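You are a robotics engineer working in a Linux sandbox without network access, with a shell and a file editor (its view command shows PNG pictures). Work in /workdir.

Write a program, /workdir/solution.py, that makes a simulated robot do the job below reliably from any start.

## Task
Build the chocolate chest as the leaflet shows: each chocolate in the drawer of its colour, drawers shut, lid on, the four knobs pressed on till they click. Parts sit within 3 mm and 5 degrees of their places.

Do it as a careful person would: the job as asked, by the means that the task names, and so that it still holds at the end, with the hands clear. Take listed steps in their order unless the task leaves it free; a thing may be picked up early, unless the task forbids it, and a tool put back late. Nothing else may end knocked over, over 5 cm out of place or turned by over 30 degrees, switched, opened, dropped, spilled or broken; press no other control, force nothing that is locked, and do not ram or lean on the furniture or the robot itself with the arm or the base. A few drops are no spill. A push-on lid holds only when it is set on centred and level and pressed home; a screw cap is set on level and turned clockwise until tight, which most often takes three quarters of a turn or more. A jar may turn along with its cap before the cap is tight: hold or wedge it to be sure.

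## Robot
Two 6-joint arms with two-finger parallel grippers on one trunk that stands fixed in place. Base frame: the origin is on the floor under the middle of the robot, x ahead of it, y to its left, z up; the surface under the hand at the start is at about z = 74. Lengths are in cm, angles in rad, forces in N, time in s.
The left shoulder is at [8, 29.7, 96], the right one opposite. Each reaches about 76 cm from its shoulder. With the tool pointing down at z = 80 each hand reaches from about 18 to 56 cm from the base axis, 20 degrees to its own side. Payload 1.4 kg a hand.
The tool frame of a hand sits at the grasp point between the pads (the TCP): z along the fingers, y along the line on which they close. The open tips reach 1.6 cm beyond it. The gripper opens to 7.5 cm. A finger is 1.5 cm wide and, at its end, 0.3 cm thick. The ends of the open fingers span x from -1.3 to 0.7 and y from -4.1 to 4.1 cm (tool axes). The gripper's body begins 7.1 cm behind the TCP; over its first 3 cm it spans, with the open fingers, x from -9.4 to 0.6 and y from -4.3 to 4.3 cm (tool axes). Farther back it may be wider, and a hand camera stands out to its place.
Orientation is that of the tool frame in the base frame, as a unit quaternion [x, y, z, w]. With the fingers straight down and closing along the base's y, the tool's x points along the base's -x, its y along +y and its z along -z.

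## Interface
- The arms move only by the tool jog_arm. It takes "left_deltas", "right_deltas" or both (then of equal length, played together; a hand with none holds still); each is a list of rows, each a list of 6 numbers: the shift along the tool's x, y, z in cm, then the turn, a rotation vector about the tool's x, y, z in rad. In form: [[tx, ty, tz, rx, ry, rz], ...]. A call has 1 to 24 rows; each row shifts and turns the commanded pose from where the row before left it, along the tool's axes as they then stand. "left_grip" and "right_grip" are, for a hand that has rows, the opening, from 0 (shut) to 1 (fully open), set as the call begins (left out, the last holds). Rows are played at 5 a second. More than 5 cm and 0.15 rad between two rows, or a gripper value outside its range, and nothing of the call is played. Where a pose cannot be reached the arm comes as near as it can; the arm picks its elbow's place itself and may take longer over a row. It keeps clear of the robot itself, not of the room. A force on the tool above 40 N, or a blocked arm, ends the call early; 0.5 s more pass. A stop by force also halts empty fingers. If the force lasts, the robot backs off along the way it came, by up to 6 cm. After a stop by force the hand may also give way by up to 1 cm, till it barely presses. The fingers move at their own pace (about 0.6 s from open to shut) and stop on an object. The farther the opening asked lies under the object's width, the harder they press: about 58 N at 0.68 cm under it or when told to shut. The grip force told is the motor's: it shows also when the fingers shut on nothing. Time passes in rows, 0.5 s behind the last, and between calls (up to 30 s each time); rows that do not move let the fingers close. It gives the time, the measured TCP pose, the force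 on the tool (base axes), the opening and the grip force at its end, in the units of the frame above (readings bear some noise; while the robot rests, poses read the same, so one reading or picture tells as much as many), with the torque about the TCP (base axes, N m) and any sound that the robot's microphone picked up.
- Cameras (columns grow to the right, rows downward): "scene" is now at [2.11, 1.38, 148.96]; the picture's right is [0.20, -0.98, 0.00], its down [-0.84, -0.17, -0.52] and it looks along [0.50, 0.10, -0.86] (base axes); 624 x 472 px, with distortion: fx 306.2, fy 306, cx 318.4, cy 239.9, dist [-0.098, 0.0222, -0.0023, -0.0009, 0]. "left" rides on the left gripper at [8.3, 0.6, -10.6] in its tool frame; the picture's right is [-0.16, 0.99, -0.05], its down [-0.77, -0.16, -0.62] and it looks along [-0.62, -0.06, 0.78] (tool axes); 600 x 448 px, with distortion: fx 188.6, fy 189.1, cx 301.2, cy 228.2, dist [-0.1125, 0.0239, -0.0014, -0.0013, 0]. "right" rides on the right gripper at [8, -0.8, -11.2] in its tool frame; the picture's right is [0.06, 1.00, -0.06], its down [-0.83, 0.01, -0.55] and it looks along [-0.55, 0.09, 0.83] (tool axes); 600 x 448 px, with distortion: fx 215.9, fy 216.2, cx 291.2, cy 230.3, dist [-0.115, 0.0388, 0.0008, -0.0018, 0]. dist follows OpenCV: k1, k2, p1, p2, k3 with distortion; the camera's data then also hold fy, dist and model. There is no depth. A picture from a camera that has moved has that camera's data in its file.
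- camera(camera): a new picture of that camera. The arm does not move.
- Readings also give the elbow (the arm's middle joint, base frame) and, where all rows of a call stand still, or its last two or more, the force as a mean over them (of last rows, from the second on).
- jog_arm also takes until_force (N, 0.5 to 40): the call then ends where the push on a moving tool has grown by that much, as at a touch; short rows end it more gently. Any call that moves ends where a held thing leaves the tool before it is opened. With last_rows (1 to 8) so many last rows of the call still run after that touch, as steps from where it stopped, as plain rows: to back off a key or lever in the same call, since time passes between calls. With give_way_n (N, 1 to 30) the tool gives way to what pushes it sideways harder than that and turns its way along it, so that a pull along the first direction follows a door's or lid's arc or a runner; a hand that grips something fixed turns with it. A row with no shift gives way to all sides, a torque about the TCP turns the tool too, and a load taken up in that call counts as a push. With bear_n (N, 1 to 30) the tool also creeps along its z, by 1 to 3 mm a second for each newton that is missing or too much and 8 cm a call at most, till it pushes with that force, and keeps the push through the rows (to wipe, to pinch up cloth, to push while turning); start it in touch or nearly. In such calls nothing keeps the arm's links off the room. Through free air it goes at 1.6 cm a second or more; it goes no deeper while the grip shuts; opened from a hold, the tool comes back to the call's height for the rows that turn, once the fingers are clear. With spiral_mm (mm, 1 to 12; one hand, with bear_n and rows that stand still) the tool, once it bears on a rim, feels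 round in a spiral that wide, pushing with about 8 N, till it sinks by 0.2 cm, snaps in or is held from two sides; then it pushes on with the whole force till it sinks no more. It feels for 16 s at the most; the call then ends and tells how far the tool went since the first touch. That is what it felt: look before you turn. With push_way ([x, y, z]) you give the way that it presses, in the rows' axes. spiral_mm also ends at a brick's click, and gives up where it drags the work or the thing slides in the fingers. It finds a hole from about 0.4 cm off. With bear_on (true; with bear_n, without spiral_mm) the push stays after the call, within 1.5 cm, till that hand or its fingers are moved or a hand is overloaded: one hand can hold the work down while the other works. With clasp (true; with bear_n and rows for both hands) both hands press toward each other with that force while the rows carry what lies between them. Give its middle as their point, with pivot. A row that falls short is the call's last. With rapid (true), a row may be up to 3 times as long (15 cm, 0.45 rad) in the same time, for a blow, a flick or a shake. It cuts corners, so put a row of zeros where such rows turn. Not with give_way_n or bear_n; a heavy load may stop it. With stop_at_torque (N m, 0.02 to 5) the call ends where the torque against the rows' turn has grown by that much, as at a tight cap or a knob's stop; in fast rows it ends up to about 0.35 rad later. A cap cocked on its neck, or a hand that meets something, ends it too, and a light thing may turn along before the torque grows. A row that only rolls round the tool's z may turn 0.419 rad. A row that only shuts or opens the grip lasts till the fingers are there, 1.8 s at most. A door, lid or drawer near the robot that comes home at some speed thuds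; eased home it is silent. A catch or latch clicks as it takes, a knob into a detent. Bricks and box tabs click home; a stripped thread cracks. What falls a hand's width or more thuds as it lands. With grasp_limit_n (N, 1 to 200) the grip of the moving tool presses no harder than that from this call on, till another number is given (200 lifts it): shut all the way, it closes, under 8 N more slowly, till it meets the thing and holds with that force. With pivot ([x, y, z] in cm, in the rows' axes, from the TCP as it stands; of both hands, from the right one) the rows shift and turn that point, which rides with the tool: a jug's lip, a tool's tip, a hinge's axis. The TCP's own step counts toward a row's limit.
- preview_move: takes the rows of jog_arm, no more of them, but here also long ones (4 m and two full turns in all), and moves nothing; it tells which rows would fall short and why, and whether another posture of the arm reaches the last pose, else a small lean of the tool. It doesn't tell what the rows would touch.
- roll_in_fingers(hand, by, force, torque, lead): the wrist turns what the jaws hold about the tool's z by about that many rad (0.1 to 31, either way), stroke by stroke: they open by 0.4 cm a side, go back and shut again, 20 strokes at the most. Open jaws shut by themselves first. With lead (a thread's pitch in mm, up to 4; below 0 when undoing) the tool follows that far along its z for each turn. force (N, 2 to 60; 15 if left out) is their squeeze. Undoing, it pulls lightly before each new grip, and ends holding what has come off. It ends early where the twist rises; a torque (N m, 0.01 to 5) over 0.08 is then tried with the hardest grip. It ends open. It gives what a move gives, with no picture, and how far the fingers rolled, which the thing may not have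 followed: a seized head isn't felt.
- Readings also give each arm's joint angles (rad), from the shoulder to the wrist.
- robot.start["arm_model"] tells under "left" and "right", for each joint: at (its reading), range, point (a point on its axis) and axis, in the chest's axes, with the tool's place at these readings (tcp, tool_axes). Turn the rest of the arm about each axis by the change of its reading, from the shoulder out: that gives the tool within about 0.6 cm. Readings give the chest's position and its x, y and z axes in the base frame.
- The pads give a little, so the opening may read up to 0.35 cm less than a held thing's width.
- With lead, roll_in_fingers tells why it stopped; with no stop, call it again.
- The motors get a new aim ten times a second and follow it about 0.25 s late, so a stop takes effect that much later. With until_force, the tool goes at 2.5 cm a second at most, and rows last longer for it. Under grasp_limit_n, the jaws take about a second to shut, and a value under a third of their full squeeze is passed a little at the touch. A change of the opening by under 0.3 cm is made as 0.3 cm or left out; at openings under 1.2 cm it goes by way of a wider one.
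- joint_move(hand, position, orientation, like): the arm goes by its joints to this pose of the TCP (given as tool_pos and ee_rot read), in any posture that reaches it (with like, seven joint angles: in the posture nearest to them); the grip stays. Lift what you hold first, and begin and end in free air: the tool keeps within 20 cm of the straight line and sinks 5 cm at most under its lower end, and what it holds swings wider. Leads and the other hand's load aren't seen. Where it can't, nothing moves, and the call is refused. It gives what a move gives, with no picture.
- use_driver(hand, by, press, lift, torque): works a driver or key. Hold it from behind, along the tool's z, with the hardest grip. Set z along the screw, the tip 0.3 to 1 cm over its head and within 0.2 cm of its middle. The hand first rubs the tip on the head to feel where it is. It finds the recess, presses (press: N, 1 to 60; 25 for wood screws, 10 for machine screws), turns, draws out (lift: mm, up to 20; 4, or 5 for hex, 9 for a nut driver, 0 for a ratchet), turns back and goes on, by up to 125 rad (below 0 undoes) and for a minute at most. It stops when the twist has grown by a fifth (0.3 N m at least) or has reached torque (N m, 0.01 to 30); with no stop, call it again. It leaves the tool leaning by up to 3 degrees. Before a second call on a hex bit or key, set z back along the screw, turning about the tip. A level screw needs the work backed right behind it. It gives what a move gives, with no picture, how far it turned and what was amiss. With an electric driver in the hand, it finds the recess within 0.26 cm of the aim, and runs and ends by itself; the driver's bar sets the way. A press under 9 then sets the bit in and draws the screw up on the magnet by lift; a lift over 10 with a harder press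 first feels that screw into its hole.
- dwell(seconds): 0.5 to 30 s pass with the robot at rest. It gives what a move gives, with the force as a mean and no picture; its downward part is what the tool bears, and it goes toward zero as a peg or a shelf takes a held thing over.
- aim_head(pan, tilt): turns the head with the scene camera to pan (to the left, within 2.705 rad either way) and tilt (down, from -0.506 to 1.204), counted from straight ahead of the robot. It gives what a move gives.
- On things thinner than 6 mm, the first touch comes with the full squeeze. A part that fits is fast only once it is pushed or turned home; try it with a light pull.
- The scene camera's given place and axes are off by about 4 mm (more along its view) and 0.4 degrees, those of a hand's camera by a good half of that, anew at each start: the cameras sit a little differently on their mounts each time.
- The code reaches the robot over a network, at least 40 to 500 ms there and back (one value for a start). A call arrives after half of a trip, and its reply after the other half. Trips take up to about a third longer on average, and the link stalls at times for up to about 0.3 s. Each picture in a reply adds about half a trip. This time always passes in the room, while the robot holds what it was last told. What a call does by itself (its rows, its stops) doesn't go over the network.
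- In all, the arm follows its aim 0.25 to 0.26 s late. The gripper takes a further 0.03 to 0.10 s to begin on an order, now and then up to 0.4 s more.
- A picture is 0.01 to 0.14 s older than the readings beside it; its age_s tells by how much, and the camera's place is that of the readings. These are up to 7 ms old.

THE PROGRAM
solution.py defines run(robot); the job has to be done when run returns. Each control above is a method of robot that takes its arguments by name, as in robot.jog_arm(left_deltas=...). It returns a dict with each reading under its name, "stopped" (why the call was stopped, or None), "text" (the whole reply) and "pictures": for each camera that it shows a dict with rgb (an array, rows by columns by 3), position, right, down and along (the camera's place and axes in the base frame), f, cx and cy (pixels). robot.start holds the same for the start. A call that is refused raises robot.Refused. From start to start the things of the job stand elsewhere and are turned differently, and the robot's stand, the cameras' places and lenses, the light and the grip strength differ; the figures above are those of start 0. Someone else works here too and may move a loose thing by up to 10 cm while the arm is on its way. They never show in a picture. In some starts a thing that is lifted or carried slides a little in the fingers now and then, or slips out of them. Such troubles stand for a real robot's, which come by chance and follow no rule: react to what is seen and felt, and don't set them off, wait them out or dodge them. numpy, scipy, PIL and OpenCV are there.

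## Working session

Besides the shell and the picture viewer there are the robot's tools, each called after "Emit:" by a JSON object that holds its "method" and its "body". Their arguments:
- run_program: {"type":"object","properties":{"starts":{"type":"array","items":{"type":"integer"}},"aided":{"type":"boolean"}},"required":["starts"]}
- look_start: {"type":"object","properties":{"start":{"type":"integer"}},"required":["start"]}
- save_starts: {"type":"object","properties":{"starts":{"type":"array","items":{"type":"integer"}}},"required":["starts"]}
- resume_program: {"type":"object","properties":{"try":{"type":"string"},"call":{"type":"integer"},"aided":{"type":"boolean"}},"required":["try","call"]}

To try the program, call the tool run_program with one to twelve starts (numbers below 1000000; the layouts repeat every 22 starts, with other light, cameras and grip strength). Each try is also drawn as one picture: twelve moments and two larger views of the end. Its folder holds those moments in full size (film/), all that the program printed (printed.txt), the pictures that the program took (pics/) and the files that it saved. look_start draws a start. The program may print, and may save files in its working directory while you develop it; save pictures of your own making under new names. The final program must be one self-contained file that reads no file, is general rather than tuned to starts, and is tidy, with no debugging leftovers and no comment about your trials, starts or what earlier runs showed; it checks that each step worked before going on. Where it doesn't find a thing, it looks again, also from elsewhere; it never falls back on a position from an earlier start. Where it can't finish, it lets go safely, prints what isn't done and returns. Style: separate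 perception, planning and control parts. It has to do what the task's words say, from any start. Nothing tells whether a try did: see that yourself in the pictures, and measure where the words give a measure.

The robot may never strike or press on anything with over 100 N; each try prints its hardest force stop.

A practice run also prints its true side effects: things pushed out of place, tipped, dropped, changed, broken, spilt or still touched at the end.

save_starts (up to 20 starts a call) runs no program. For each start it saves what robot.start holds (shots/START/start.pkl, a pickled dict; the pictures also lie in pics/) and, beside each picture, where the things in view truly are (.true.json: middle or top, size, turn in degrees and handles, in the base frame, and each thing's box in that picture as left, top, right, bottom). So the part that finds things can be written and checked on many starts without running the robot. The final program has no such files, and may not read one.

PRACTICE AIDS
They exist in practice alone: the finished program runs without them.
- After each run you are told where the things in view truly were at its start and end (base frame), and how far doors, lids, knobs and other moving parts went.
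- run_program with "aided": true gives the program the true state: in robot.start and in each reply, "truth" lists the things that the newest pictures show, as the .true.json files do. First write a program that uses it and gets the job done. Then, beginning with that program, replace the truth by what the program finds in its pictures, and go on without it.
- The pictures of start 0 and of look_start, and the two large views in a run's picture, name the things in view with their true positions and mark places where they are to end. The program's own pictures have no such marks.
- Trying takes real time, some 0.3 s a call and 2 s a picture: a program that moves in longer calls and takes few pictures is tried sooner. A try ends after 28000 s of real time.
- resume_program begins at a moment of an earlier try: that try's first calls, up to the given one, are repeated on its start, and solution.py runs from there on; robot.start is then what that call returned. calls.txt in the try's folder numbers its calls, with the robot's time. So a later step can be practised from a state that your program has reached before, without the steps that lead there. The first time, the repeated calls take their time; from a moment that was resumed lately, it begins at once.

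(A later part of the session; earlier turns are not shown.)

```bash
cd /workdir && ls src dev tools && wc -l src/*.py && cat src/h_planning.py
```

```text
dev:
aid.py
armerr.py
ba.py
base0.py
best.py
cols.py
cols2.py
e1.py
e2.py
e3.py
e4.py
e5.py
fine.py
fing.py
fitlib.py
hooks.py
kin0.py
leaf.py
lib.py
lib2.py
pmodels.py
replay.py
t1.py
t2.py
tsurvey.py
x1.py
x10.py
x11.py
x12.py
x13.py
x14.py
x15.py
x16.py
x17.py
x18.py
x19.py
x2.py
x20.py
x3.py
x4.py
x5.py
x6.py
x7.py
x8.py
x9.py

src:
a_geometry.py
b_solids.py
c_models.py
d_picture.py
e_belief.py
f_tracker.py
g_search.py
h_planning.py
i_ways.py
j_control.py
k_skills.py
l_fitting.py
m_job.py

tools:
build.sh
cat.py
crop.py
dr.py
dr.sh
lay.py
lg.sh
lint.py
mont.py
ov.py
pc.py
st.py
sub.py
sum.py
tt.py
   217 src/a_geometry.py
    98 src/b_solids.py
   133 src/c_models.py
   258 src/d_picture.py
   222 src/e_belief.py
   300 src/f_tracker.py
   338 src/g_search.py
   463 src/h_planning.py
   132 src/i_ways.py
   280 src/j_control.py
   433 src/k_skills.py
   179 src/l_fitting.py
   156 src/m_job.py
  3209 total


# =============================================================================
# Planning 1: room for the arms
# =============================================================================

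PARKED = {hand: np.array([0.65 * side, -0.75, 0.15, -0.2, 0, 0]) for hand, side in zip(HANDS, (1, -1))}
FULLY_OPEN = 7.5


class Room:
    """What one arm has to keep clear of. `moved` gives other poses for parts, or None for gone."""

    def __init__(self, belief, hand, moved=None, with_other_arm=True):
        self.belief, self.hand = belief, hand
        poses = {part: belief.pose(part) for part in belief.located()}
        for part, T in (moved or {}).items():
            for kin in belief.family(part):
                poses[kin] = None if T is None else T @ inv(belief.pose(part)) @ belief.pose(kin)
        self.bodies = [(part.shape, T, belief.scale) for part, T in poses.items() if T is not None]
        self.bodies += [MOUNTING_BOARD] + belief.robot_bodies(other(hand)) * with_other_arm
        self.middles = np.array([apply(T, shape.middle * k) for shape, T, k in self.bodies])
        self.radii = np.array([shape.radius * k for shape, _, k in self.bodies])
        self.bounds = np.array([[0, 0, 1, -belief.table], *belief.walls])

    def around(self, body, limit, table=True):
        shape, T, scale = body
        if table:
            planes = self.bounds @ T
            limit = min(limit, (shape.skin @ planes[:, :3].T * scale + planes[:, 3]).min())
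        apart = norm(self.middles - apply(T, shape.middle * scale), axis=1) - self.radii
        for index in np.nonzero(apart < shape.radius * scale + limit)[0]:
            limit = gap_between(body, self.bodies[index], limit)
        return limit

    def clearance(self, q, gap, load=(), limit=1.5):
        """Room round the arm at motor angles q; camera and links need more than the fingers."""
        bodies = self.belief.robot_bodies(self.hand, q, gap)
        carried = [((shape, bodies[0][1] @ local, self.belief.scale), 0) for shape, local in load]
        for body, extra in [*zip(bodies[:2] + bodies[-2:], (0, 0.2, 0, 0.5)), *carried]:
            limit = self.around(body, limit + extra) - extra
            if limit < 0:
                break
        return limit

    def raised(self, q, height):
        """A posture with the tool higher up, leaning ahead if the arm is too short otherwise."""
        T = forward(self.hand, q)
        for lean in (0, 0.15, 0.3, 0.5):
            R = rot_exp(-lean * rot_z(q[0])[:, 1]) @ T[:3, :3]
            higher = inverse(self.hand, pose(T[:3, 3] + Z * height, R), 0.02)
            if higher is not None and higher[2] > -1.1:
                return higher
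        return q - np.eye(6)[1] * height / 40

    def route(self, start, goal, gap, load=()):
        """Postures to pass through, by straight moves of the joints."""
        ends = [self.clearance(q, gap, load) for q in (start, goal)]
        tools = [forward(self.hand, q) for q in (start, goal)]
        best, best_excess = None, -np.inf
        for level in (None, 8, 12, 16, 21, 27):
            way = [start, goal]
            if level:
                way[1:1] = [self.raised(q, max(self.belief.table + level - T[2, 3], 0))
                            for q, T in zip(way, tools)]
            excess = np.inf
            for a, b in zip(way, way[1:]):
                for q in np.linspace(a, b, int(abs(b - a) @ JOINT_LEVERS / 2.5) + 2)[1:]:
                    place = forward(self.hand, q)[:3, 3]
                    needed = min(1.4, *(end - 0.15 + 0.12 * norm(place - T[:3, 3])
                                        for end, T in zip(ends, tools)))
                    excess = min(excess, self.clearance(q, gap, load) - needed)
                    if excess < best_excess:
                        break
            if excess >= 0:
                return way[1:]
            if excess > best_excess:
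                best, best_excess = way[1:], excess
        return best


JOINT_LEVERS = np.array([45, 35, 30, 20, 15, 8])


def posture_cost(q):
    """Grows toward the joints' limits, a stretched elbow and a wrist bent far aside."""
    return (max(0, 0.3 - joint_room(q)) * 6 + max(0, -0.3 - q[2]) ** 2 * 4
            + max(0, abs(q[4]) - 0.7) * 3 + 0.1 * abs(q[5]))


def posture(belief, hand, T, margin=0.05):
    q = belief.motors_for(hand, T, margin)
    return q if q is not None and q[2] > -1.2 + margin and abs(q[4]) < 1.3 else None


# =============================================================================
# Planning 2: grasps, and ways to get a part from one grasp to another
# =============================================================================

PAD_POINT = np.array([-0.1, PAD_MIDDLE, 0.85])
ON_THE_SIDE = [rot_x(rad(angle)) for angle in (90, 108, -108)]
WORK_DEPTH = 65


def pinches(style, points, closing, width, spare, pitches, cost=0.0, leans=(0,), short=0.0, press=None):
    """Grasps that close along `closing` on each point, from above or pitched about that axis.

    A lean tips the pads out of true as they close, for more reach; the part then follows them.
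    The pads stay `short` of the point. Before they close they move on by `press`, into touch.
    """
    for point, side, pitch, lean in itertools.product(points, (1, -1), pitches, leans):
        heading = math.atan2(-side * closing[0], side * closing[1])
        axes = tool_axes(heading, rad(pitch), side * closing[2] * QUARTER)
        yield SimpleNamespace(style=style, point=point - axes[:, 2] * short, width=width, spare=spare,
                              axes=axes, heading=heading, pitch=pitch, press=press,
                              lean=rot_exp(np.cross(Z, closing) * rad(lean)),
                              cost=cost + 0.25 * abs(lean) + 0.03 * lean ** 2)


_, PEG_GRASP = pinches("peg", [(0, -4.45, 1.45)], X, 0.4, 2.4, (42,), press=0.35 * Y)


@lru_cache(maxsize=None)
def upright_grasps(kind):
    slopes = (-25, 0, 15, 30, 42, 53)
    if kind == "carcass":
        sides = [(x, y, 7.9) for x in (-6.31, 6.31) for y in (-1.2, 1.0)]
        return [*pinches("wall", sides, X, 0.32, 2.5, slopes, 0.3),
                *pinches("wall", [(x, 3.66, 7.9) for x in (-3, 0, 3)], Y, 0.32, 2.5, slopes),
                *pinches("wall", [(x, 0, 8.95) for x in (-6.31, 6.31)], X, 0.32, 2.0, slopes, 2.3),
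                *pinches("wall", [(x, 3.66, 8.95) for x in (-2, 2)], Y, 0.32, 2.0, slopes, 2.0)]
    if kind == "divider":
        return [*pinches("faces", [(0, y, 2.7) for y in (-2.3, -1.2, 0, 1.2, 2.3)], X, 0.28, 2.0,
                         (20, 30, 42), leans=(0, -4, 4, -8, 8, -11, 11, -14, 14))]
    if kind == "drawer":
        return [*pinches("sides", [(0, y, 1.7) for y in (-2.8, 0, 2.5)], X, 5.33, 2.0, slopes + (36,)),
                *pinches("wall", [(x, 0, 2.3) for x in (-2.56, 2.56)], X, 0.2, 2.0, slopes, 0.7),
                *pinches("wall", [(0, 3.28, 2.3)], Y, 0.2, 2.0, slopes, 0.7),
                *pinches("wall", [(0, -3.22, 3.0)], Y, 0.32, 1.6, slopes, 2.0)]
    if kind == "shelf":
        return [*pinches("middle", [(0, y, 2.4) for y in (-1.2, 0, 1.2)], X, 0.72, 2.5, slopes),
                *pinches("wall", [(x, 0, 2.4) for x in (-5.97, 5.97)], X, 0.2, 2.0, slopes, 1.0),
                *pinches("ends", [(0, 0, 2.4)], Y, 6.42, 2.0, slopes, 1.5)]
    point, width, spare, slopes = {"lid": (2.15 * Z, 3.6, 3.4, (0, 15, 30, 42)),
                                   "chocolate": (1.6 * Z, 2.72, 1.8, (0, 10, 20, 30, 42)),
                                   "knob": (1.65 * Z, 1.7, 1.8, (-40, 0, 20, 35, 45))}[kind]
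    return [grasp for closing in [rot_z(k * math.pi / 12) @ X for k in range(12)] for grasp in (
        *pinches("round", [point], closing, width, spare, slopes),
        *pinches("round", [point], closing, width, spare, (48, 52, 54.5), short=0.2))]


@lru_cache(maxsize=None)
def turning_grasps(kind):
    """Grasps from all round, for parts that have fallen over."""
    around = [quarter + pitch for quarter in range(-180, 180, 90) for pitch in (0, 20, 40, 50, 70)]
    if kind == "carcass":
        sides = [(x, y, 8.0) for x in (-6.31, 6.31) for y in (-2.2, 0.5)]
        return [*pinches("wall", sides, X, 0.32, 2.5, around, 0.5),
                *pinches("wall", [(x, 3.66, 8.2) for x in (-2, 2)], Y, 0.32, 2.5, around, 0.5)]
    if kind == "drawer":
        return [*pinches("sides", [(0, y, 1.65) for y in (-2.0, 2.0)], X, 5.33, 2.0, around, 0.5),
                *pinches("sides", [(x, 2.0, 1.65) for x in (-2.45, 2.45)], Z, 3.29, 2.5, around, 1.0)]
    if kind == "shelf":
        return [*pinches("middle", [(0, y, 2.2) for y in (-2.0, 2.0)], X, 0.72, 2.5, around, 0.5),
                *pinches("ends", [(x, 0, 1.0) for x in (-5.9, 0, 5.9)], Y, 6.42, 2.0, around, 1.5)]
    if kind == "divider":
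        return [grasp for side in (1, -1)
                for grasp in pinches("edges", [(side * 0.95, y, 1.72) for y in (-2, 0, 2)], Z, 3.44,
                                     1.6, around, 1.0, press=-0.55 * side * X)
                if grasp.axes[0, 2] * side < -0.6]
    if kind == "lid":
        return []
    points, width, length = {"chocolate": ([Z], 2.72, 2.27),
                             "knob": ([1.25 * Z, 0.95 * Z], 1.7, 1.84)}[kind]
    return [grasp for short in (0.15, 0.5) for grasp in (
        *pinches("round", points, X, width, 2.2, around, 0.3 + short, short=short),
        *pinches("ends", [Z * length / 2], Z, length, 2.2, around, 2.0 + short, short=short))]


def lies_upright(belief, part):
    return tilt_of(belief.pose(part)) < 0.15


def lies_flat(belief, part):
    return part.kind == "divider" and abs(belief.pose(part)[2, 0]) > 0.95


def tool_in_part(grasp, scale):
    axes = grasp.lean @ grasp.axes
    return pose(grasp.point * scale - axes @ PAD_POINT, axes)


def settled(grasp):
    return SimpleNamespace(**{**vars(grasp), "lean": np.eye(3), "cost": 0.0})


def opening_for(grasp, scale, spare=None):
    return min(grasp.width * scale + (spare or grasp.spare), FULLY_OPEN)


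def backed_off(T, distance, way=None):
    return shifted(T, unit(Z - T[:3, 2] if way is None else way) * distance)


def is_hidden(target, eye, bodies):
    line = target + np.outer(np.arange(4, norm(eye - target), 0.25), unit(eye - target))
    line = np.c_[line, np.ones(len(line))].T
    return any((moved_planes(shape.planes, T, k) @ line).max(axis=1).min() < 0
               for shape, T, k in bodies if norm(apply(T, shape.middle * k) - target) > 2)


def grasp_cost(room, grasp, T, margin, spare=None, way=None):
    """How awkward a grasp is with the part at T; None if it cannot be made.

    The jaws stand `spare` wider than the part, and the hand comes and goes along `way`.
    """
    belief = room.belief
    tool = T @ tool_in_part(grasp, belief.scale)
    if tool[2, 2] > -0.45:
        return None
    at, before = (posture(belief, room.hand, U, margin) for U in (tool, backed_off(tool, 3, way)))
    if at is None or before is None:
        return None
    opening = opening_for(grasp, belief.scale, spare)
    if room.clearance(at, opening, limit=0.3) < 0.05:
        return None
    aside = room.around(belief.robot_bodies(room.hand, at, opening)[0], 0.6, table=False)
    above = room.clearance(before, opening, limit=0.6)
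    if above < 0.1:
        return None
    blind = is_hidden(T[:3, 3], (tool @ belief.mounts[room.hand])[:3, 3], [MOUNTING_BOARD])
    return (grasp.cost + max(posture_cost(at), posture_cost(before)) + 3 * (0.6 - min(aside, above))
            + 8 * max(0, abs(tool[2, 1]) - 0.25) + 20 * max(0, tool[2, 2] + 0.7) + 3 * blind)


class FreeGround:
    """The room that the table has for a part, apart from some points that are to stay clear."""

    def __init__(self, belief, part, table, keep_out):
        self.belief, self.part, self.table = belief, part, table
        others = [footprint(belief, p) for p in belief.located() if p.root() is not part]
        self.crowd = KDTree(np.vstack(others + [keep_out]))

    def room(self, points):
        return np.min([self.crowd.query(points)[0], inside(self.table, points) - 3,
                       WORK_DEPTH - points[:, 0]], axis=0)

    def spots(self):
        """Places for the part's middle, spread apart, the roomiest first."""
        spots = np.mgrid[24:57:2, -32:57:2].reshape(2, -1).T.astype(float)
        halves = (self.part.shape.high - self.part.shape.low)[:2] * self.belief.scale / 2
        room, chosen = self.room(spots), []
        merit = np.minimum(room - norm(halves), 6) - 0.08 * norm(spots - (36, 12), axis=1)
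        if self.part.parent in HANDS:
            merit -= 0.3 * np.maximum(norm(spots - ARM_BASE[self.part.parent][:2], axis=1) - 45, 0)
        for k in np.argsort(-merit):
            if room[k] > halves.min() + 1.2 and all(norm(spots[k] - spot) > 8 for spot in chosen):
                chosen.append(spots[k])
        return chosen[:7]

    def stations(self):
        """Poses (and their costs) in which the part can be let go."""
        belief, part = self.belief, self.part
        spots, turns, stations = self.spots(), [UPRIGHT], []
        if not lies_upright(belief, part):
            spots = spots[:3]
            turns = [UPRIGHT, rot_x(rad(14)), rot_x(rad(-14))] * (part.kind != "divider")
            turns += ON_THE_SIDE if part.is_round else TIPPED[part.kind]
        for R, spot, yaw in itertools.product(turns, spots, np.arange(12) * math.pi / 6):
            T = pose((*spot, belief.table), rot_z(yaw)) @ resting(part.shape, R, belief.scale)
            room = self.room(footprint(belief, part, T)).min()
            if room > 1.2:
                stations.append((T, 0.3 * max(0, 5 - room) + 0.5 * (R is not UPRIGHT)))
        return stations


def plan_transfer(belief, part, hands, end_cost, stations, avoid=()):
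    """The cheapest way to a grasp that `end_cost(hand, grasp)` accepts.

    The part may be set down at `stations` (pose, cost) on the way. Gives the first leg as
    (hand, grasp, station pose or None if that grasp is the last), or None.
    """
    grasps = upright_grasps(part.kind) + turning_grasps(part.kind) * (not lies_upright(belief, part))
    options = list(itertools.product(hands, grasps))
    tools = np.array([tool_in_part(grasp, belief.scale) for _, grasp in options])
    places = [(belief.pose(part), 0.0)] + list(stations)
    ending = np.array([np.inf if (c := end_cost(hand, settled(grasp))) is None else c
                       for hand, grasp in options])
    costs = np.full((len(places), len(options)), np.inf)
    checked, rooms = set(), {}

    def estimate(place):
        for k, ((hand, grasp), tool) in enumerate(zip(options, places[place][0] @ tools)):
            if tool[2, 2] < -0.45 and (q := posture(belief, hand, tool)) is not None:
                costs[place, k] = grasp.cost + posture_cost(q)

    def check(place, k):
        hand, grasp = options[k]
        if (place, hand) not in rooms:
            rooms[place, hand] = Room(belief, hand, {part: places[place][0]}, part.parent in HANDS)
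        cost = grasp_cost(rooms[place, hand], grasp, places[place][0], 0.14 if place else 0.05)
        failures = sum(h == hand and g is grasp for h, g in avoid)
        costs[place, k] = np.inf if cost is None else cost + 1.5 * failures
        checked.add((place, k))

    def cheapest():
        tolls = np.array([np.inf] + [4 + toll for _, toll in stations])[:, None]
        held, history = [costs[0]], []
        for _ in range(3):
            down = held[-1] + costs + tolls
            up = down.min(axis=1, keepdims=True) + costs
            history.append((down.argmin(axis=1), up.argmin(axis=0)))
            held.append(up.min(axis=0))
        total = np.array(held) + ending
        stops, k = np.unravel_index(total.argmin(), total.shape)
        steps = []
        for brought_by, taken_at in history[:stops][::-1]:
            place = taken_at[k]
            steps[:0] = [(place, brought_by[place]), (place, k)]
            k = brought_by[place]
        return total.min(), [(0, k)] + steps

    for batch in ([0], range(1, len(places))):
        for place in batch:
            estimate(place)
        total, steps = cheapest()
        while total < np.inf and not checked.issuperset(steps):
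            for step in set(steps) - checked:
                check(*step)
            total, steps = cheapest()
        if total < 4 + ending.min():
            break
    if total == np.inf:
        return None
    return *options[steps[0][1]], places[steps[1][0]][0] if len(steps) > 1 else None


def plan_pick(belief, part, *arguments):
    """Like plan_transfer; a round part on its head has no front, so it is tried in several turns."""
    for _ in range(6 if part.is_round and tilt_of(belief.pose(part)) > 3 else 0):
        if leg := plan_transfer(belief, part, *arguments):
            return leg
        part.local = part.local @ pose(R=rot_z(rad(75)))
    return plan_transfer(belief, part, *arguments)


STROKE_ANGLES = [*itertools.product((-90, -45, 0, 45, 90), (0, 20, 40), (0,)),
                 *itertools.product((-20, 0, 20), (60,), (-90, 90))]


def stroke_ways(belief, room, part):
    """The shifts over the table that bring a part into the open, with the room gained."""
    T, ways = shifted(belief.pose(part), 0.3 * Z), []
    for k, length in itertools.product(range(24), (6, 9.5)):
        way = rot_z(k * math.pi / 12) @ X * length
        gaps = [room.around((part.shape, shifted(T, way * share), belief.scale), 4, table=False)
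                for share in np.linspace(0, 1, 7)]
        if min(gaps) > min(gaps[0], 0.15) - 0.15:
            ways.append((way, gaps[-1] - 0.1 * length - 5 * (gaps[-1] < 0.6)))
    return ways


def plan_stroke(belief, part):
    """How shut fingertips can draw a part into the open: the hand, and its first and last pose.

    They bear on a plate that lies flat, and push any other part from behind.
    """
    T, scale, choices = belief.pose(part), belief.scale, []
    skin, middle = apply(T, part.shape.skin * scale), apply(T, part.shape.middle * scale)
    rooms = {hand: Room(belief, hand, {part: None}, False) for hand in HANDS}
    for hand, (way, gain) in itertools.product(HANDS, stroke_ways(belief, rooms["left"], part)):
        touch = middle + (0.55 * Z if lies_flat(belief, part)
                          else unit(way) * (((skin - middle) @ unit(way)).min() - 1.2))
        for turn, pitch, roll in np.radians(STROKE_ANGLES):
            azimuth = math.atan2(*(middle - ARM_BASE[hand])[1::-1])
            R = tool_axes(azimuth + turn, pitch) @ rot_z(roll)
            tools = [pose(touch + way * k / 3 - R[:, 2] * FINGER_TIP, R) for k in range(4)]
            postures = [posture(belief, hand, tool) for tool in tools]
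            if all(q is not None for q in postures):
                cost = 0.3 * norm(tools[-1][:2, 3] - (38, 10)) - gain + posture_cost(postures[0])
                choices.append((cost, hand, tools, postures))
    for _, hand, tools, postures in sorted(choices, key=lambda choice: choice[0]):
        if (all(rooms[hand].clearance(q, 0) > 0.1 for q in postures)
                and Room(belief, hand, None, False).clearance(postures[0], 0) > -0.1):
            return hand, tools[0], tools[-1]
    return None


def plan_tipping(belief, hand, drawer, spots):
    """Postures that turn a held drawer over above one of some spots, as low as the hand allows."""
    room, load = Room(belief, hand, {drawer: None}, False), [(drawer.shape, drawer.local)]
    middle, choices = apply(drawer.local, drawer.shape.middle), []

    def lowest(spot, angles):
        pitch, side, roll = np.radians(angles)
        R = rot_y(-pitch) @ rot_x(side) @ rot_z(roll) @ TOOL_DOWN
        span = spot - ARM_BASE[hand][:2]
        aside = (R @ (middle - WRIST_IN_TOOL))[1] / norm(span)
        R = rot_z(math.atan2(span[1], span[0]) - math.asin(np.clip(aside, -1, 1))) @ R
        for height in np.arange(5, 13, 0.7):
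            q = inverse(hand, pose(np.append(spot, belief.table + height) - R @ middle, R), 0.02)
            if q is not None and room.clearance(q, belief.arms[hand].gap, load) > 0.9:
                return height + 20 * (R @ drawer.local[:3, 2])[2], q
        return np.inf, None

    for spot, pitch, side in itertools.product(spots, (-20, 0, 20), (-1, 1)):
        angles = pitch, 85 * side, -(90 + pitch) * side
        costs, way = zip(*(lowest(spot, step) for step in np.linspace((40, 0, 0), angles, 9)))
        if max(costs) < np.inf:
            choices.append((costs[-1], list(way)))
    return min(choices, key=lambda choice: choice[0], default=(0, None))[1]


def plan_view(belief, hand, target, distance, unlike=(), room_needed=3.0, along=None):
    """A posture from which the hand's camera sees a point, if wanted roughly along a line."""
    room, mount = Room(belief, hand), belief.mounts[hand]
    azimuth = math.atan2(*(target - ARM_BASE[hand])[1::-1])
    choices = []
    for turn, pitch, slant in itertools.product(range(-100, 101, 25), (-20, 0, 20, 40, 55), (8, 22)):
        R = tool_axes(azimuth + rad(turn), rad(pitch))
        sight = R @ rot_y(-rad(slant)) @ Z
        q = posture(belief, hand, pose(target - sight * distance - R @ mount[:3, 3], R), 0.1)
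        if q is not None and sight[2] < -0.45:
            sameness = sum(math.exp(-norm(q[3:] - seen[3:]) ** 2 / 0.6) for seen in unlike)
            askew = 0 if along is None else 1 - abs(sight @ along)
            choices.append((posture_cost(q) + 0.2 * norm(q - belief.arms[hand].q) + 3 * sameness
                            + 5 * askew, q, sight))
    for _, q, sight in sorted(choices, key=lambda choice: choice[0]):
        if (not is_hidden(target, target - sight * distance, room.bodies)
                and room.clearance(q, FULLY_OPEN, limit=room_needed + 0.1) > room_needed):
            return q
    return None


def work_zone(home, scale):
    """Points that cover the ground needed under and in front of the chest."""
    spots = np.mgrid[-8.25:8.3:1.5, -13:5.1:1, 0:1].reshape(3, -1).T
    return apply(home, spots * scale)[:, :2]


def footprint(belief, part, T=None):
    return apply(belief.pose(part) if T is None else T, part.shape.skin[::7] * belief.scale)[:, :2]


def in_the_way(belief, carcass, home, margin=2.0):
    zone = work_zone(home, belief.scale)
    return [part for part in belief.located() if part is not carcass and part.parent is None
            and norm(footprint(belief, part)[:, None] - zone, axis=2).min() < margin]


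def plan_home(belief, carcass, table):
    """Where to build: within reach of both hands, the open front toward the left shoulder."""
    choices = []
    for reach, bearing in itertools.product((45, 46.5, 48), np.radians(range(-48, -22, 3))):
        spot = ARM_BASE["left"] * (1, 1, 0) + rot_z(bearing)[:, 0] * reach + Z * belief.table
        home = pose(spot, rot_z(bearing - QUARTER))
        camera_x = apply(home, (3.1, -25, 0))[0]
        cost = (sum(9 if part.kind == "stand" else 1 for part in in_the_way(belief, carcass, home))
                + 0.1 * abs(reach - 45) + 0.3 * max(0, norm((spot - ARM_BASE["right"])[:2]) - 46)
                + 2 * max(0, 20.5 - camera_x)
                + max(0, 3 - inside(table, footprint(belief, carcass, home)).min()))
        choices.append((cost, home))
    return min(choices, key=lambda choice: choice[0])[1]
```

```bash
cd /workdir && cat src/i_ways.py src/j_control.py
```

```text
# =============================================================================
# Planning 3: the way of each part into its seat
# =============================================================================

def stage(y, z, tilt, tolerance, free=False):
    """A pose short of the seat, with the far edge `tilt` degrees down; `free` if nothing touches."""
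    return SimpleNamespace(offset=pose((0, y, z), rot_x(-rad(tilt))), free=free,
                           tolerance=np.array(tolerance))


def way_in(points, stages, hands, spare, retreat=None, doubt=(0.04, 0, 0), push=None):
    """`points` on the part are steered through `stages`; new tries are off by steps of `doubt`."""
    return SimpleNamespace(points=np.array(points, float), stages=stages, hands=hands, spare=spare,
                           retreat=retreat, doubt=np.array(doubt), push=push)


def last_push(point, opening, lookout):
    """The fingertips push the part home at `point`; then the hand looks at it from `lookout`."""
    return SimpleNamespace(point=np.array(point), opening=opening, lookout=lookout)


def foot(x, y):
    return [(-x, y, 0), (x, y, 0), (-x, -y, 0), (x, -y, 0)]


def drawer_way(sticking_out):
    return way_in(foot(2.6, 3.3), [
        stage(-8.3, 1.0, 0, 1.0),
        stage(-7.3, 0.5, 0, [(0.045, 0.2, 0.15)] * 2 + [(0.08, 0.2, 0.2)] * 2, free=True),
        stage(-5.8, 0.45, 0, (0.15, 0.4, 0.3)),
        stage(-4.5, 0.3, 0, (0.2, 0.45, 0.3)),
        stage(-sticking_out, 0.05, 0, (0.2, 0.4, 0.3))], ("left",), 1.2,
        push=last_push(PEG[:3, 3], 2.8, pose((0, -3.5, 9.5), tool_axes(QUARTER, rad(15)))))


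WAYS_IN = {
    "divider": way_in([(0, 3.2, 0), (0, 3.2, 3.4), (0, -3.2, 0)], [
        stage(-6.0, 5.5, 5, 1.0),
        stage(-0.3, 4.1, 5, [(0.03, 0.13, 0.15), (0.07, 0.2, 0.3), (0.1, 0.3, 0.3)], free=True),
        stage(-0.3, 2.9, 5, (0.15, 0.3, 0.4)),
        stage(0.2, 1.5, 1.5, (0.12, 0.35, 0.4)),
        stage(0.35, 0.05, 1.2, (0.15, 0.7, 0.28))], ("left",), 1.2,
        push=last_push((0, -3.22, 1.6), 0.0, pose((-6, -4.5, 9), tool_axes(rad(62), rad(22))))),
    "lower drawer": drawer_way(2.6),
    "upper drawer": drawer_way(1.95),
    "shelf": way_in(foot(6.0, 3.2), [
        stage(-1.0, 7.0, 6, 1.0),
        stage(-0.35, 5.55, 6, [(0.04, 0.15, 0.15)] * 2 + [(0.06, 0.2, 0.2)] * 2, free=True),
        stage(-0.35, 4.4, 6, (0.15, 0.3, 0.3)),
        stage(0.15, 4.35, 4, (0.15, 0.3, 0.3)),
        stage(0.15, 3.2, 0, (0.2, 0.35, 0.45)),
        stage(0.0, -0.2, 0, (0.2, 0.3, 0.5))], ("left",), 1.5),
    "lid": way_in(foot(6.6, 3.8), [
        stage(0.4, 3.4, 7, 1.0),
        stage(0.4, 1.8, 7, [(0.05, 0.17, 0.17)] * 2 + [(0.07, 0.2, 0.2)] * 2, free=True),
        stage(0.4, 0.85, 7, (0.15, 0.3, 0.3)),
        stage(-0.2, 0.8, 6, (0.15, 0.3, 0.3)),
        stage(-0.15, -0.25, 0, (0.25, 0.35, 0.55))], HANDS, 2.0, Z),
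    "chocolate": way_in([(0, 0, 0)], [
        stage(-0.07, 4.2, 0, 1.0),
        stage(-0.07, 3.4, 0, (0.12, 0.2, 0.4), free=True),
        stage(-0.07, 1.2, 0, (0.07, 0.1, 0.2), free=True),
        stage(-0.07, 0.45, 0, (0.15, 0.25, 0.35)),
        stage(0, 0.2, 0, (0.2, 0.5, 0.42))], HANDS, 0.45, Z, (0.04, 0.08, 0)),
    "knob": way_in([(0, 0, 0), (0, 0, 1.8)], [
        stage(1.8, 2.2, 0, 1.0),
        stage(0.05, 0.85, 0, [(0.04, 0.15, 0.05), (0.08, 0.2, 0.09)], free=True),
        stage(0.12, -0.15, 0, (0.2, 0.45, 0.32))], ("left",), 1.5, None, (0.02, 0.06, 0)),
}


def seatings(kind):
    """The ways (turn, cost) in which a part may be held while it goes into its seat."""
    if kind == "chocolate":
        return [(pose(Z * 1.3 * rad(lean), rot_z(rad(yaw)) @ rot_x(side * rad(lean))), cost)
                for lean, cost in ((0, 0.0), (6, 0.3), (11, 0.7))
                for side in (1, -1)[:1 + bool(lean)] for yaw in (-10, -5, 0, 5, 10, 170, 175, 180, 185, 190)]
    if kind == "knob":
        return [(pose(R=rot_z(QUARTER)), 0.0)]
    return [(np.eye(4), 0.0)] + [(HALF_TURN, 0.0)] * (kind != "drawer")


def plan_seating(belief, part, seat, way):
    """A function that gives the cost and the turn of the best seating for a hand and a grasp."""
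    known = {}
    rooms = {hand: Room(belief, hand, {part: None}, False) for hand in way.hands}
    first, last = (seat @ belief.scaled(way.stages[k].offset) for k in (0, -1))

    def cost_of(hand, grasp, turn):
        before = posture(belief, hand, first @ turn @ tool_in_part(grasp, belief.scale))
        if before is None:
            return None
        cost = grasp_cost(rooms[hand], grasp, last @ turn, 0.15, way.spare, way.retreat)
        return None if cost is None else cost + 2 * posture_cost(before)

    def best(hand, grasp):
        if (hand not in way.hands or grasp.style in ("wall", "ends", "edges")
                or part.kind == "chocolate" and grasp.pitch not in (0, 10)):
            return None, None
        even = pose(R=rot_z(-grasp.heading * part.is_round))
        key = hand, *(even @ tool_in_part(grasp, 1)).round(3).ravel()
        if key not in known:
            choices = [(cost + toll + 0.8 * (1 + ((turn @ even)[:3, :3] @ grasp.axes)[0, 1]), turn)
                       for turn, toll in seatings(part.kind)
                       if (cost := cost_of(hand, grasp, turn @ even)) is not None]
            known[key] = min(choices, key=lambda choice: choice[0], default=(None, np.eye(4)))
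        return known[key][0], known[key][1] @ even

    return best


def release_lift(belief, part):
    """How much higher a deeply held chocolate is let go, so that the fingertips stay off its cup."""
    tips = apply(inv(part.local), (0, PAD_MIDDLE, FINGER_TIP))[2] / belief.scale
    return Z * np.clip(CUP_DEPTH - tips, 0, 0.45) * (part.kind == "chocolate")


def plan_backing(belief, carcass, drawer):
    """The right hand's pose on the chest, and its opening, with both fingertips behind a peg."""
    x, _, z = apply(drawer.local, PEG[:3, 3] * belief.scale)
    room, choices = Room(belief, "right"), []
    for (slant, opening), lean in itertools.product(((15, 4.5), (25, 3.6), (35, 2.8), (45, 2.2)),
                                                    (-25, -15)):
        tips = pose((x, BACK_WALL * belief.scale, z), rot_y(rad(slant)) @ tool_axes(QUARTER, rad(lean)))
        tool = tips @ pose((-0.6, 0, -FINGER_TIP))
        q = posture(belief, "right", belief.pose(carcass) @ shifted(tool, 1.2 * Y))
        if q is not None:
            crowding = 0.5 - room.clearance(q, opening, limit=0.5)
            choices.append((posture_cost(q) + 0.04 * (slant + lean) + 6 * crowding, tool, opening))
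    return min(choices, key=lambda choice: choice[0], default=(0, None, None))[1:]


# =============================================================================
# Control: soft joints with friction, steered by their readings and by sight
# =============================================================================

FRICTION = np.array([4, 1, 6, 6, 6, 5]) / 1000
SHOULDER_FRICTION_BY_LOAD = 0.0014
STOP_SCATTER = np.array([1.0, 1.5, 2.0, 2.0, 2.2, 2.0]) / 1000
RUN_UP = np.array([0, 12, -13, 14, 12, 12]) / 1000
STIFFNESS = np.array([80, 80, 80, 10, 10, 10]) * 100
FULL_SQUEEZE, LIGHT_SQUEEZE = 200, 1.5
LEAST_JAW_STEP = 0.31
JOINT_SETS = np.array(list(itertools.product((0.0, 1.0), repeat=6)))


class Trouble(Exception):
    """A step did not work out; it may be tried again."""


class Link:
    """The robot's controls, with an ear for clicks and for word that an arm touches something."""

    def __init__(self, robot):
        self.robot, self.clicks, self.leaning = robot, 0, False

    def call(self, control, **arguments):
        try:
            reply = getattr(self.robot, control)(**arguments)
        except self.robot.Refused as refusal:
            raise Trouble(f"{control} is refused: {refusal}") from refusal
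        self.clicks += any(line.startswith("heard") and ("snap" in line or "click" in line)
                           for line in reply["text"].splitlines())
        self.leaning = "leant on" in reply["text"]
        return reply


def gauge(tool, points, axes, tolerance):
    """The matrix that turns a shift and turn of the tool into errors of points that it carries.

    The errors are taken along `axes`, in units of `tolerance` (for all, by axis or by point).
    """
    return np.vstack([np.c_[axes.T, -axes.T @ skew(point - tool[:3, 3])] / allowed[:, None]
                      for point, allowed in zip(points, np.broadcast_to(tolerance, points.shape))]
                     + [np.eye(6)[3:] / 0.06])


def tool_gauge(tool, tolerance):
    return gauge(tool, apply(tool, [(0, -2, 1), (0, 2, 1), (-1, 0, -1)]), np.eye(3), tolerance)


def play(aims, **options):
    """Play motor aims, given for one arm or both, as rows; False if the robot stopped early."""
    link, belief = next((arm.link, arm.belief) for arm in aims)
    reply = link.call("jog_arm", **{arm.hand + "_deltas": arm.rows(aims[arm]) for arm in aims}, **options)
    belief.read(reply)
    for arm in aims:
        arm.aim = arm.q if reply["stopped"] else aims[arm][-1]
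        pressed = abs(arm.aim - arm.q) > 0.003
        belief.arms[arm.hand].play[pressed] = np.sign(arm.aim - arm.q)[pressed]
    if reply["stopped"]:
        for arm in aims:
            arm.restate()
        for part in (arm.holding() for arm in aims):
            if part and "left the tool" in reply["stopped"]:
                belief.lose(part)
                raise Trouble(f"the {part.name} has slipped out")
    return not reply["stopped"]


def clasp(rest, forces):
    """Let arms push with given forces, without leaving their `rest` postures."""
    goals = {arm: q + jacobian(arm.hand, q)[:3].T @ forces[arm] / STIFFNESS for arm, q in rest.items()}
    count = max(len(arm.steps(arm.aim, goal, 0.8)) for arm, goal in goals.items())
    return play({arm: [*np.linspace(arm.aim, goal, min(count, 22) + 1)[1:], goal]
                 for arm, goal in goals.items()})


class Arm:
    """One arm. It keeps the commanded pose, and learns how far each joint stops short of it."""

    def __init__(self, link, belief, hand):
        self.link, self.belief, self.hand = link, belief, hand
        self.aim, self.grasp = self.q, None
        self.bias, self.friction, self.way = np.zeros(6), FRICTION.copy(), np.zeros(6)
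        self.restate()

    @property
    def q(self):
        return self.belief.arms[self.hand].q

    @property
    def gap(self):
        return self.belief.arms[self.hand].gap

    @property
    def squeeze(self):
        return self.belief.arms[self.hand].squeeze

    @property
    def tool(self):
        return self.belief.pose(self.hand)

    def holding(self):
        return next((part for part in self.belief.parts if part.parent == self.hand), None)

    def restate(self):
        """Set the commanded pose outright, so that program and robot agree on it."""
        T = forward(self.hand, np.clip(self.aim, JOINT_LOW + 0.01, JOINT_HIGH - 0.01))
        with suppress(Trouble):
            self.belief.read(self.link.call(
                "joint_move", hand=self.hand, position=T[:3, 3].tolist(),
                orientation=Rotation.from_matrix(T[:3, :3]).as_quat().tolist()))

    def relax(self):
        """Drop what is left of the last command, and with it any push."""
        if self.send(self.steps(self.aim, self.q, 3.0)):
            self.restate()

    def rows(self, aims):
        poses = [forward(self.hand, q) for q in [self.aim, *aims]]
        return [untwist(inv(a) @ b).tolist() for a, b in zip(poses, poses[1:])]

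    def send(self, aims, opening=None, **options):
        if opening is not None:
            options[self.hand + "_grip"] = float(np.clip(opening / FULLY_OPEN, 0, 1))
        return all(play({self: aims[first:first + 24]}, **options) for first in range(0, len(aims), 24))

    def steps(self, start, goal, step):
        """Even steps of the joints, each within `step` cm and the turn that a row allows."""
        for count in itertools.count(int(abs(goal - start).max() / 0.14) + 1):
            aims = np.linspace(start, goal, count + 1)
            poses = [forward(self.hand, q) for q in aims]
            if (np.array([separation(a, b) for a, b in zip(poses, poses[1:])]) < (step, 0.13)).all():
                return list(aims[1:])

    def sweep(self, postures, opening=None, step=3.2):
        """Pass through postures; if the robot stops on the way, go on more slowly."""
        for number, posture_ in enumerate(postures, 1):
            for slower in (1, 2, 3):
                aims = self.steps(self.aim, posture_, step / slower)
                if number == len(postures):
                    aims[-1:] = [posture_ + ([self.aim, *aims][-2] - posture_) * k for k in (0.3, 0, 0)]
                if self.send(aims, opening):
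                    break
            else:
                return False
        return self.arrived()

    def arrived(self):
        """The robot holds back from its own body without a word; the readings tell."""
        there = abs(self.aim - self.q).max() < 0.06 and not self.link.leaning
        if not there:
            self.relax()
        return there

    def travel(self, q, opening=None):
        if abs(q - self.q).max() > 0.3:
            self.restate()
        held = [part for part in self.belief.located() if part.root().parent == self.hand]
        back = inv(self.tool)
        room = Room(self.belief, self.hand, dict.fromkeys(held))
        load = [(part.shape, back @ self.belief.pose(part)) for part in held]
        return self.sweep(room.route(self.q, q, max(self.gap, opening or 0), load), opening)

    def shut(self, squeeze, opening=0):
        return self.send([self.aim], opening, grasp_limit_n=squeeze)

    def shut_lightly(self, width):
        """Take hold of a frail thing; False if the fingers meet nothing.

        Jaws that are told to shut press hard for a moment, whatever the limit. So they make one
        slow step that ends just under the thing's width, and a deeper one if that was too little.
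        """
        for under in (0.05, 0.13, 0.21, 0.29, 0.37):
            for spare in (1.15, LEAST_JAW_STEP - under):
                self.shut(FULL_SQUEEZE, width + spare)
            self.shut(LIGHT_SQUEEZE, self.gap - LEAST_JAW_STEP)
            if self.squeeze > LIGHT_SQUEEZE:
                return True
        return False

    def open(self, opening):
        return self.send([self.aim], min(opening, FULLY_OPEN))

    def motors(self, T):
        """Motor angles that truly bring the tool to T, with all known errors taken out."""
        q = self.belief.motors_for(self.hand, T, -0.02)
        if q is None:
            return None
        return q + self.belief[self.hand, "offset"] - self.belief.joint_error(self.hand, q)

    def lead(self, way):
        """How far the aim of each joint must be ahead of it to move it that way."""
        load = abs(gravity_torques(self.hand, self.q)) * np.eye(6)[1]
        return self.bias + way * (self.friction + SHOULDER_FRICTION_BY_LOAD * load)

    def follow(self, moves, **options):
        """Turn the joints by each row of `moves` in turn, leading them by friction and play."""
        belief, taken_up = self.belief, self.belief.arms[self.hand].play
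        way, furthest, aims = np.zeros(6), np.zeros(6), []
        for move in moves:
            turning = abs(move - furthest) > np.where(way == 0, 1e-5, 0.002)
            way = np.where(turning, np.sign(move - furthest), way)
            furthest = np.where((move - furthest) * way > 0, move, furthest)
            slack = -belief[self.hand, "play"] * (way - taken_up) * abs(way)
            aims += self.steps(aims[-1] if aims else self.aim, self.q + move + slack + self.lead(way), 4.5)
        self.way = way
        return self.send(aims + aims[-1:], **options)

    def glide(self, poses, step=0.6, care=None, **options):
        """Move the tool along straight lines.

        `care` is a gauge of the errors that matter. Joints whose move would add more scatter
        than it removes error stay where they are.
        """
        path = [U for a, b in zip([self.tool, *poses], poses) for U in straight(a, b, step, 0.1)]
        targets = [self.motors(T) for T in [self.tool, *path]]
        if any(q is None for q in targets):
            return False
        moves = np.array(targets[1:]) - targets[0]
        active, wanted = self.choose_joints(moves, care)
        moves += np.outer(np.linspace(0, 1, len(moves) + 1)[1:], wanted - moves[-1])
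        return self.follow(moves * active, **options)

    def withdraw(self, way=None):
        for distance in (3, 2):
            if self.glide([backed_off(self.tool, distance, way)], step=1.0):
                break

    def lift(self, up):
        """Raise the hand; if its load sticks, pull harder by aiming higher."""
        start = self.tool
        for height in (2.5, 3.5, 4.5, 6.0):
            goals = [shifted(start, up * height * share) for share in (1, 0.7, 0.4, 0)]
            self.glide([next((T for T in goals if self.motors(T) is not None), start)])
            if (self.tool[:3, 3] - start[:3, 3]) @ up > 1.0:
                break

    def nudge(self, T, care):
        """A small move. Most joints would stick and then jump, so they take a run-up."""
        start, goal = self.motors(self.tool), self.motors(T)
        if start is None or goal is None:
            return False
        active, wanted = self.choose_joints(np.array([goal - start]), care)
        return self.follow([wanted - RUN_UP * active * k for k in (1, 1, 0.5, 0)])

    def choose_joints(self, moves, care):
        J = (tool_gauge(self.tool, 0.1) if care is None else care) @ jacobian(
            self.hand, self.q + moves[-1] + self.belief[self.hand, "offset"])
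        needed, choices = abs(moves).max(axis=0) > 0.02, []
        for active in JOINT_SETS[(JOINT_SETS >= needed).all(axis=1)]:
            wanted = moves[-1] * active
            wanted += np.linalg.solve((J * active).T @ (J * active) + np.eye(6) * 300,
                                      (J * active).T @ J @ (moves[-1] - wanted))
            miss = np.sum((J @ (wanted - moves[-1])) ** 2) + np.sum((J * active * STOP_SCATTER) ** 2)
            choices.append((miss + 1e3 * (not active.any()), active, wanted))
        return min(choices, key=lambda choice: choice[0])[1:]

    def learn_friction(self, start):
        """After a move through free air: see how far the joints have stopped short."""
        error = (self.aim - self.q - self.lead(self.way)).clip(-0.012, 0.012) * abs(self.way)
        error *= (abs(self.q - start) > 0.0012) | (error * self.way > 0) | (RUN_UP != 0)
        self.bias = (self.bias + 0.4 * error).clip(-0.015, 0.015)
        self.friction = (self.friction + 0.15 * error * self.way).clip(FRICTION - 0.004, 0.015)

    def miss(self, T, care):
        """The largest error by a gauge, between the tool and T."""
        tool = self.tool
        return abs(care @ np.r_[T[:3, 3] - tool[:3, 3], rot_log(T[:3, :3] @ tool[:3, :3].T)]).max()

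    def trim(self, T, care, tries=4):
        """Correct by the readings till the tool is at T, as the gauge has it."""
        for _ in range(tries):
            start, near = self.q, separation(self.tool, T)[0] < 0.8
            if self.miss(T, care) < 1 or not (
                    (self.nudge(T, care) if near else self.glide([T], 1.0)) and self.arrived()):
                break
            self.learn_friction(start)
        return self.miss(T, care) < 1
```

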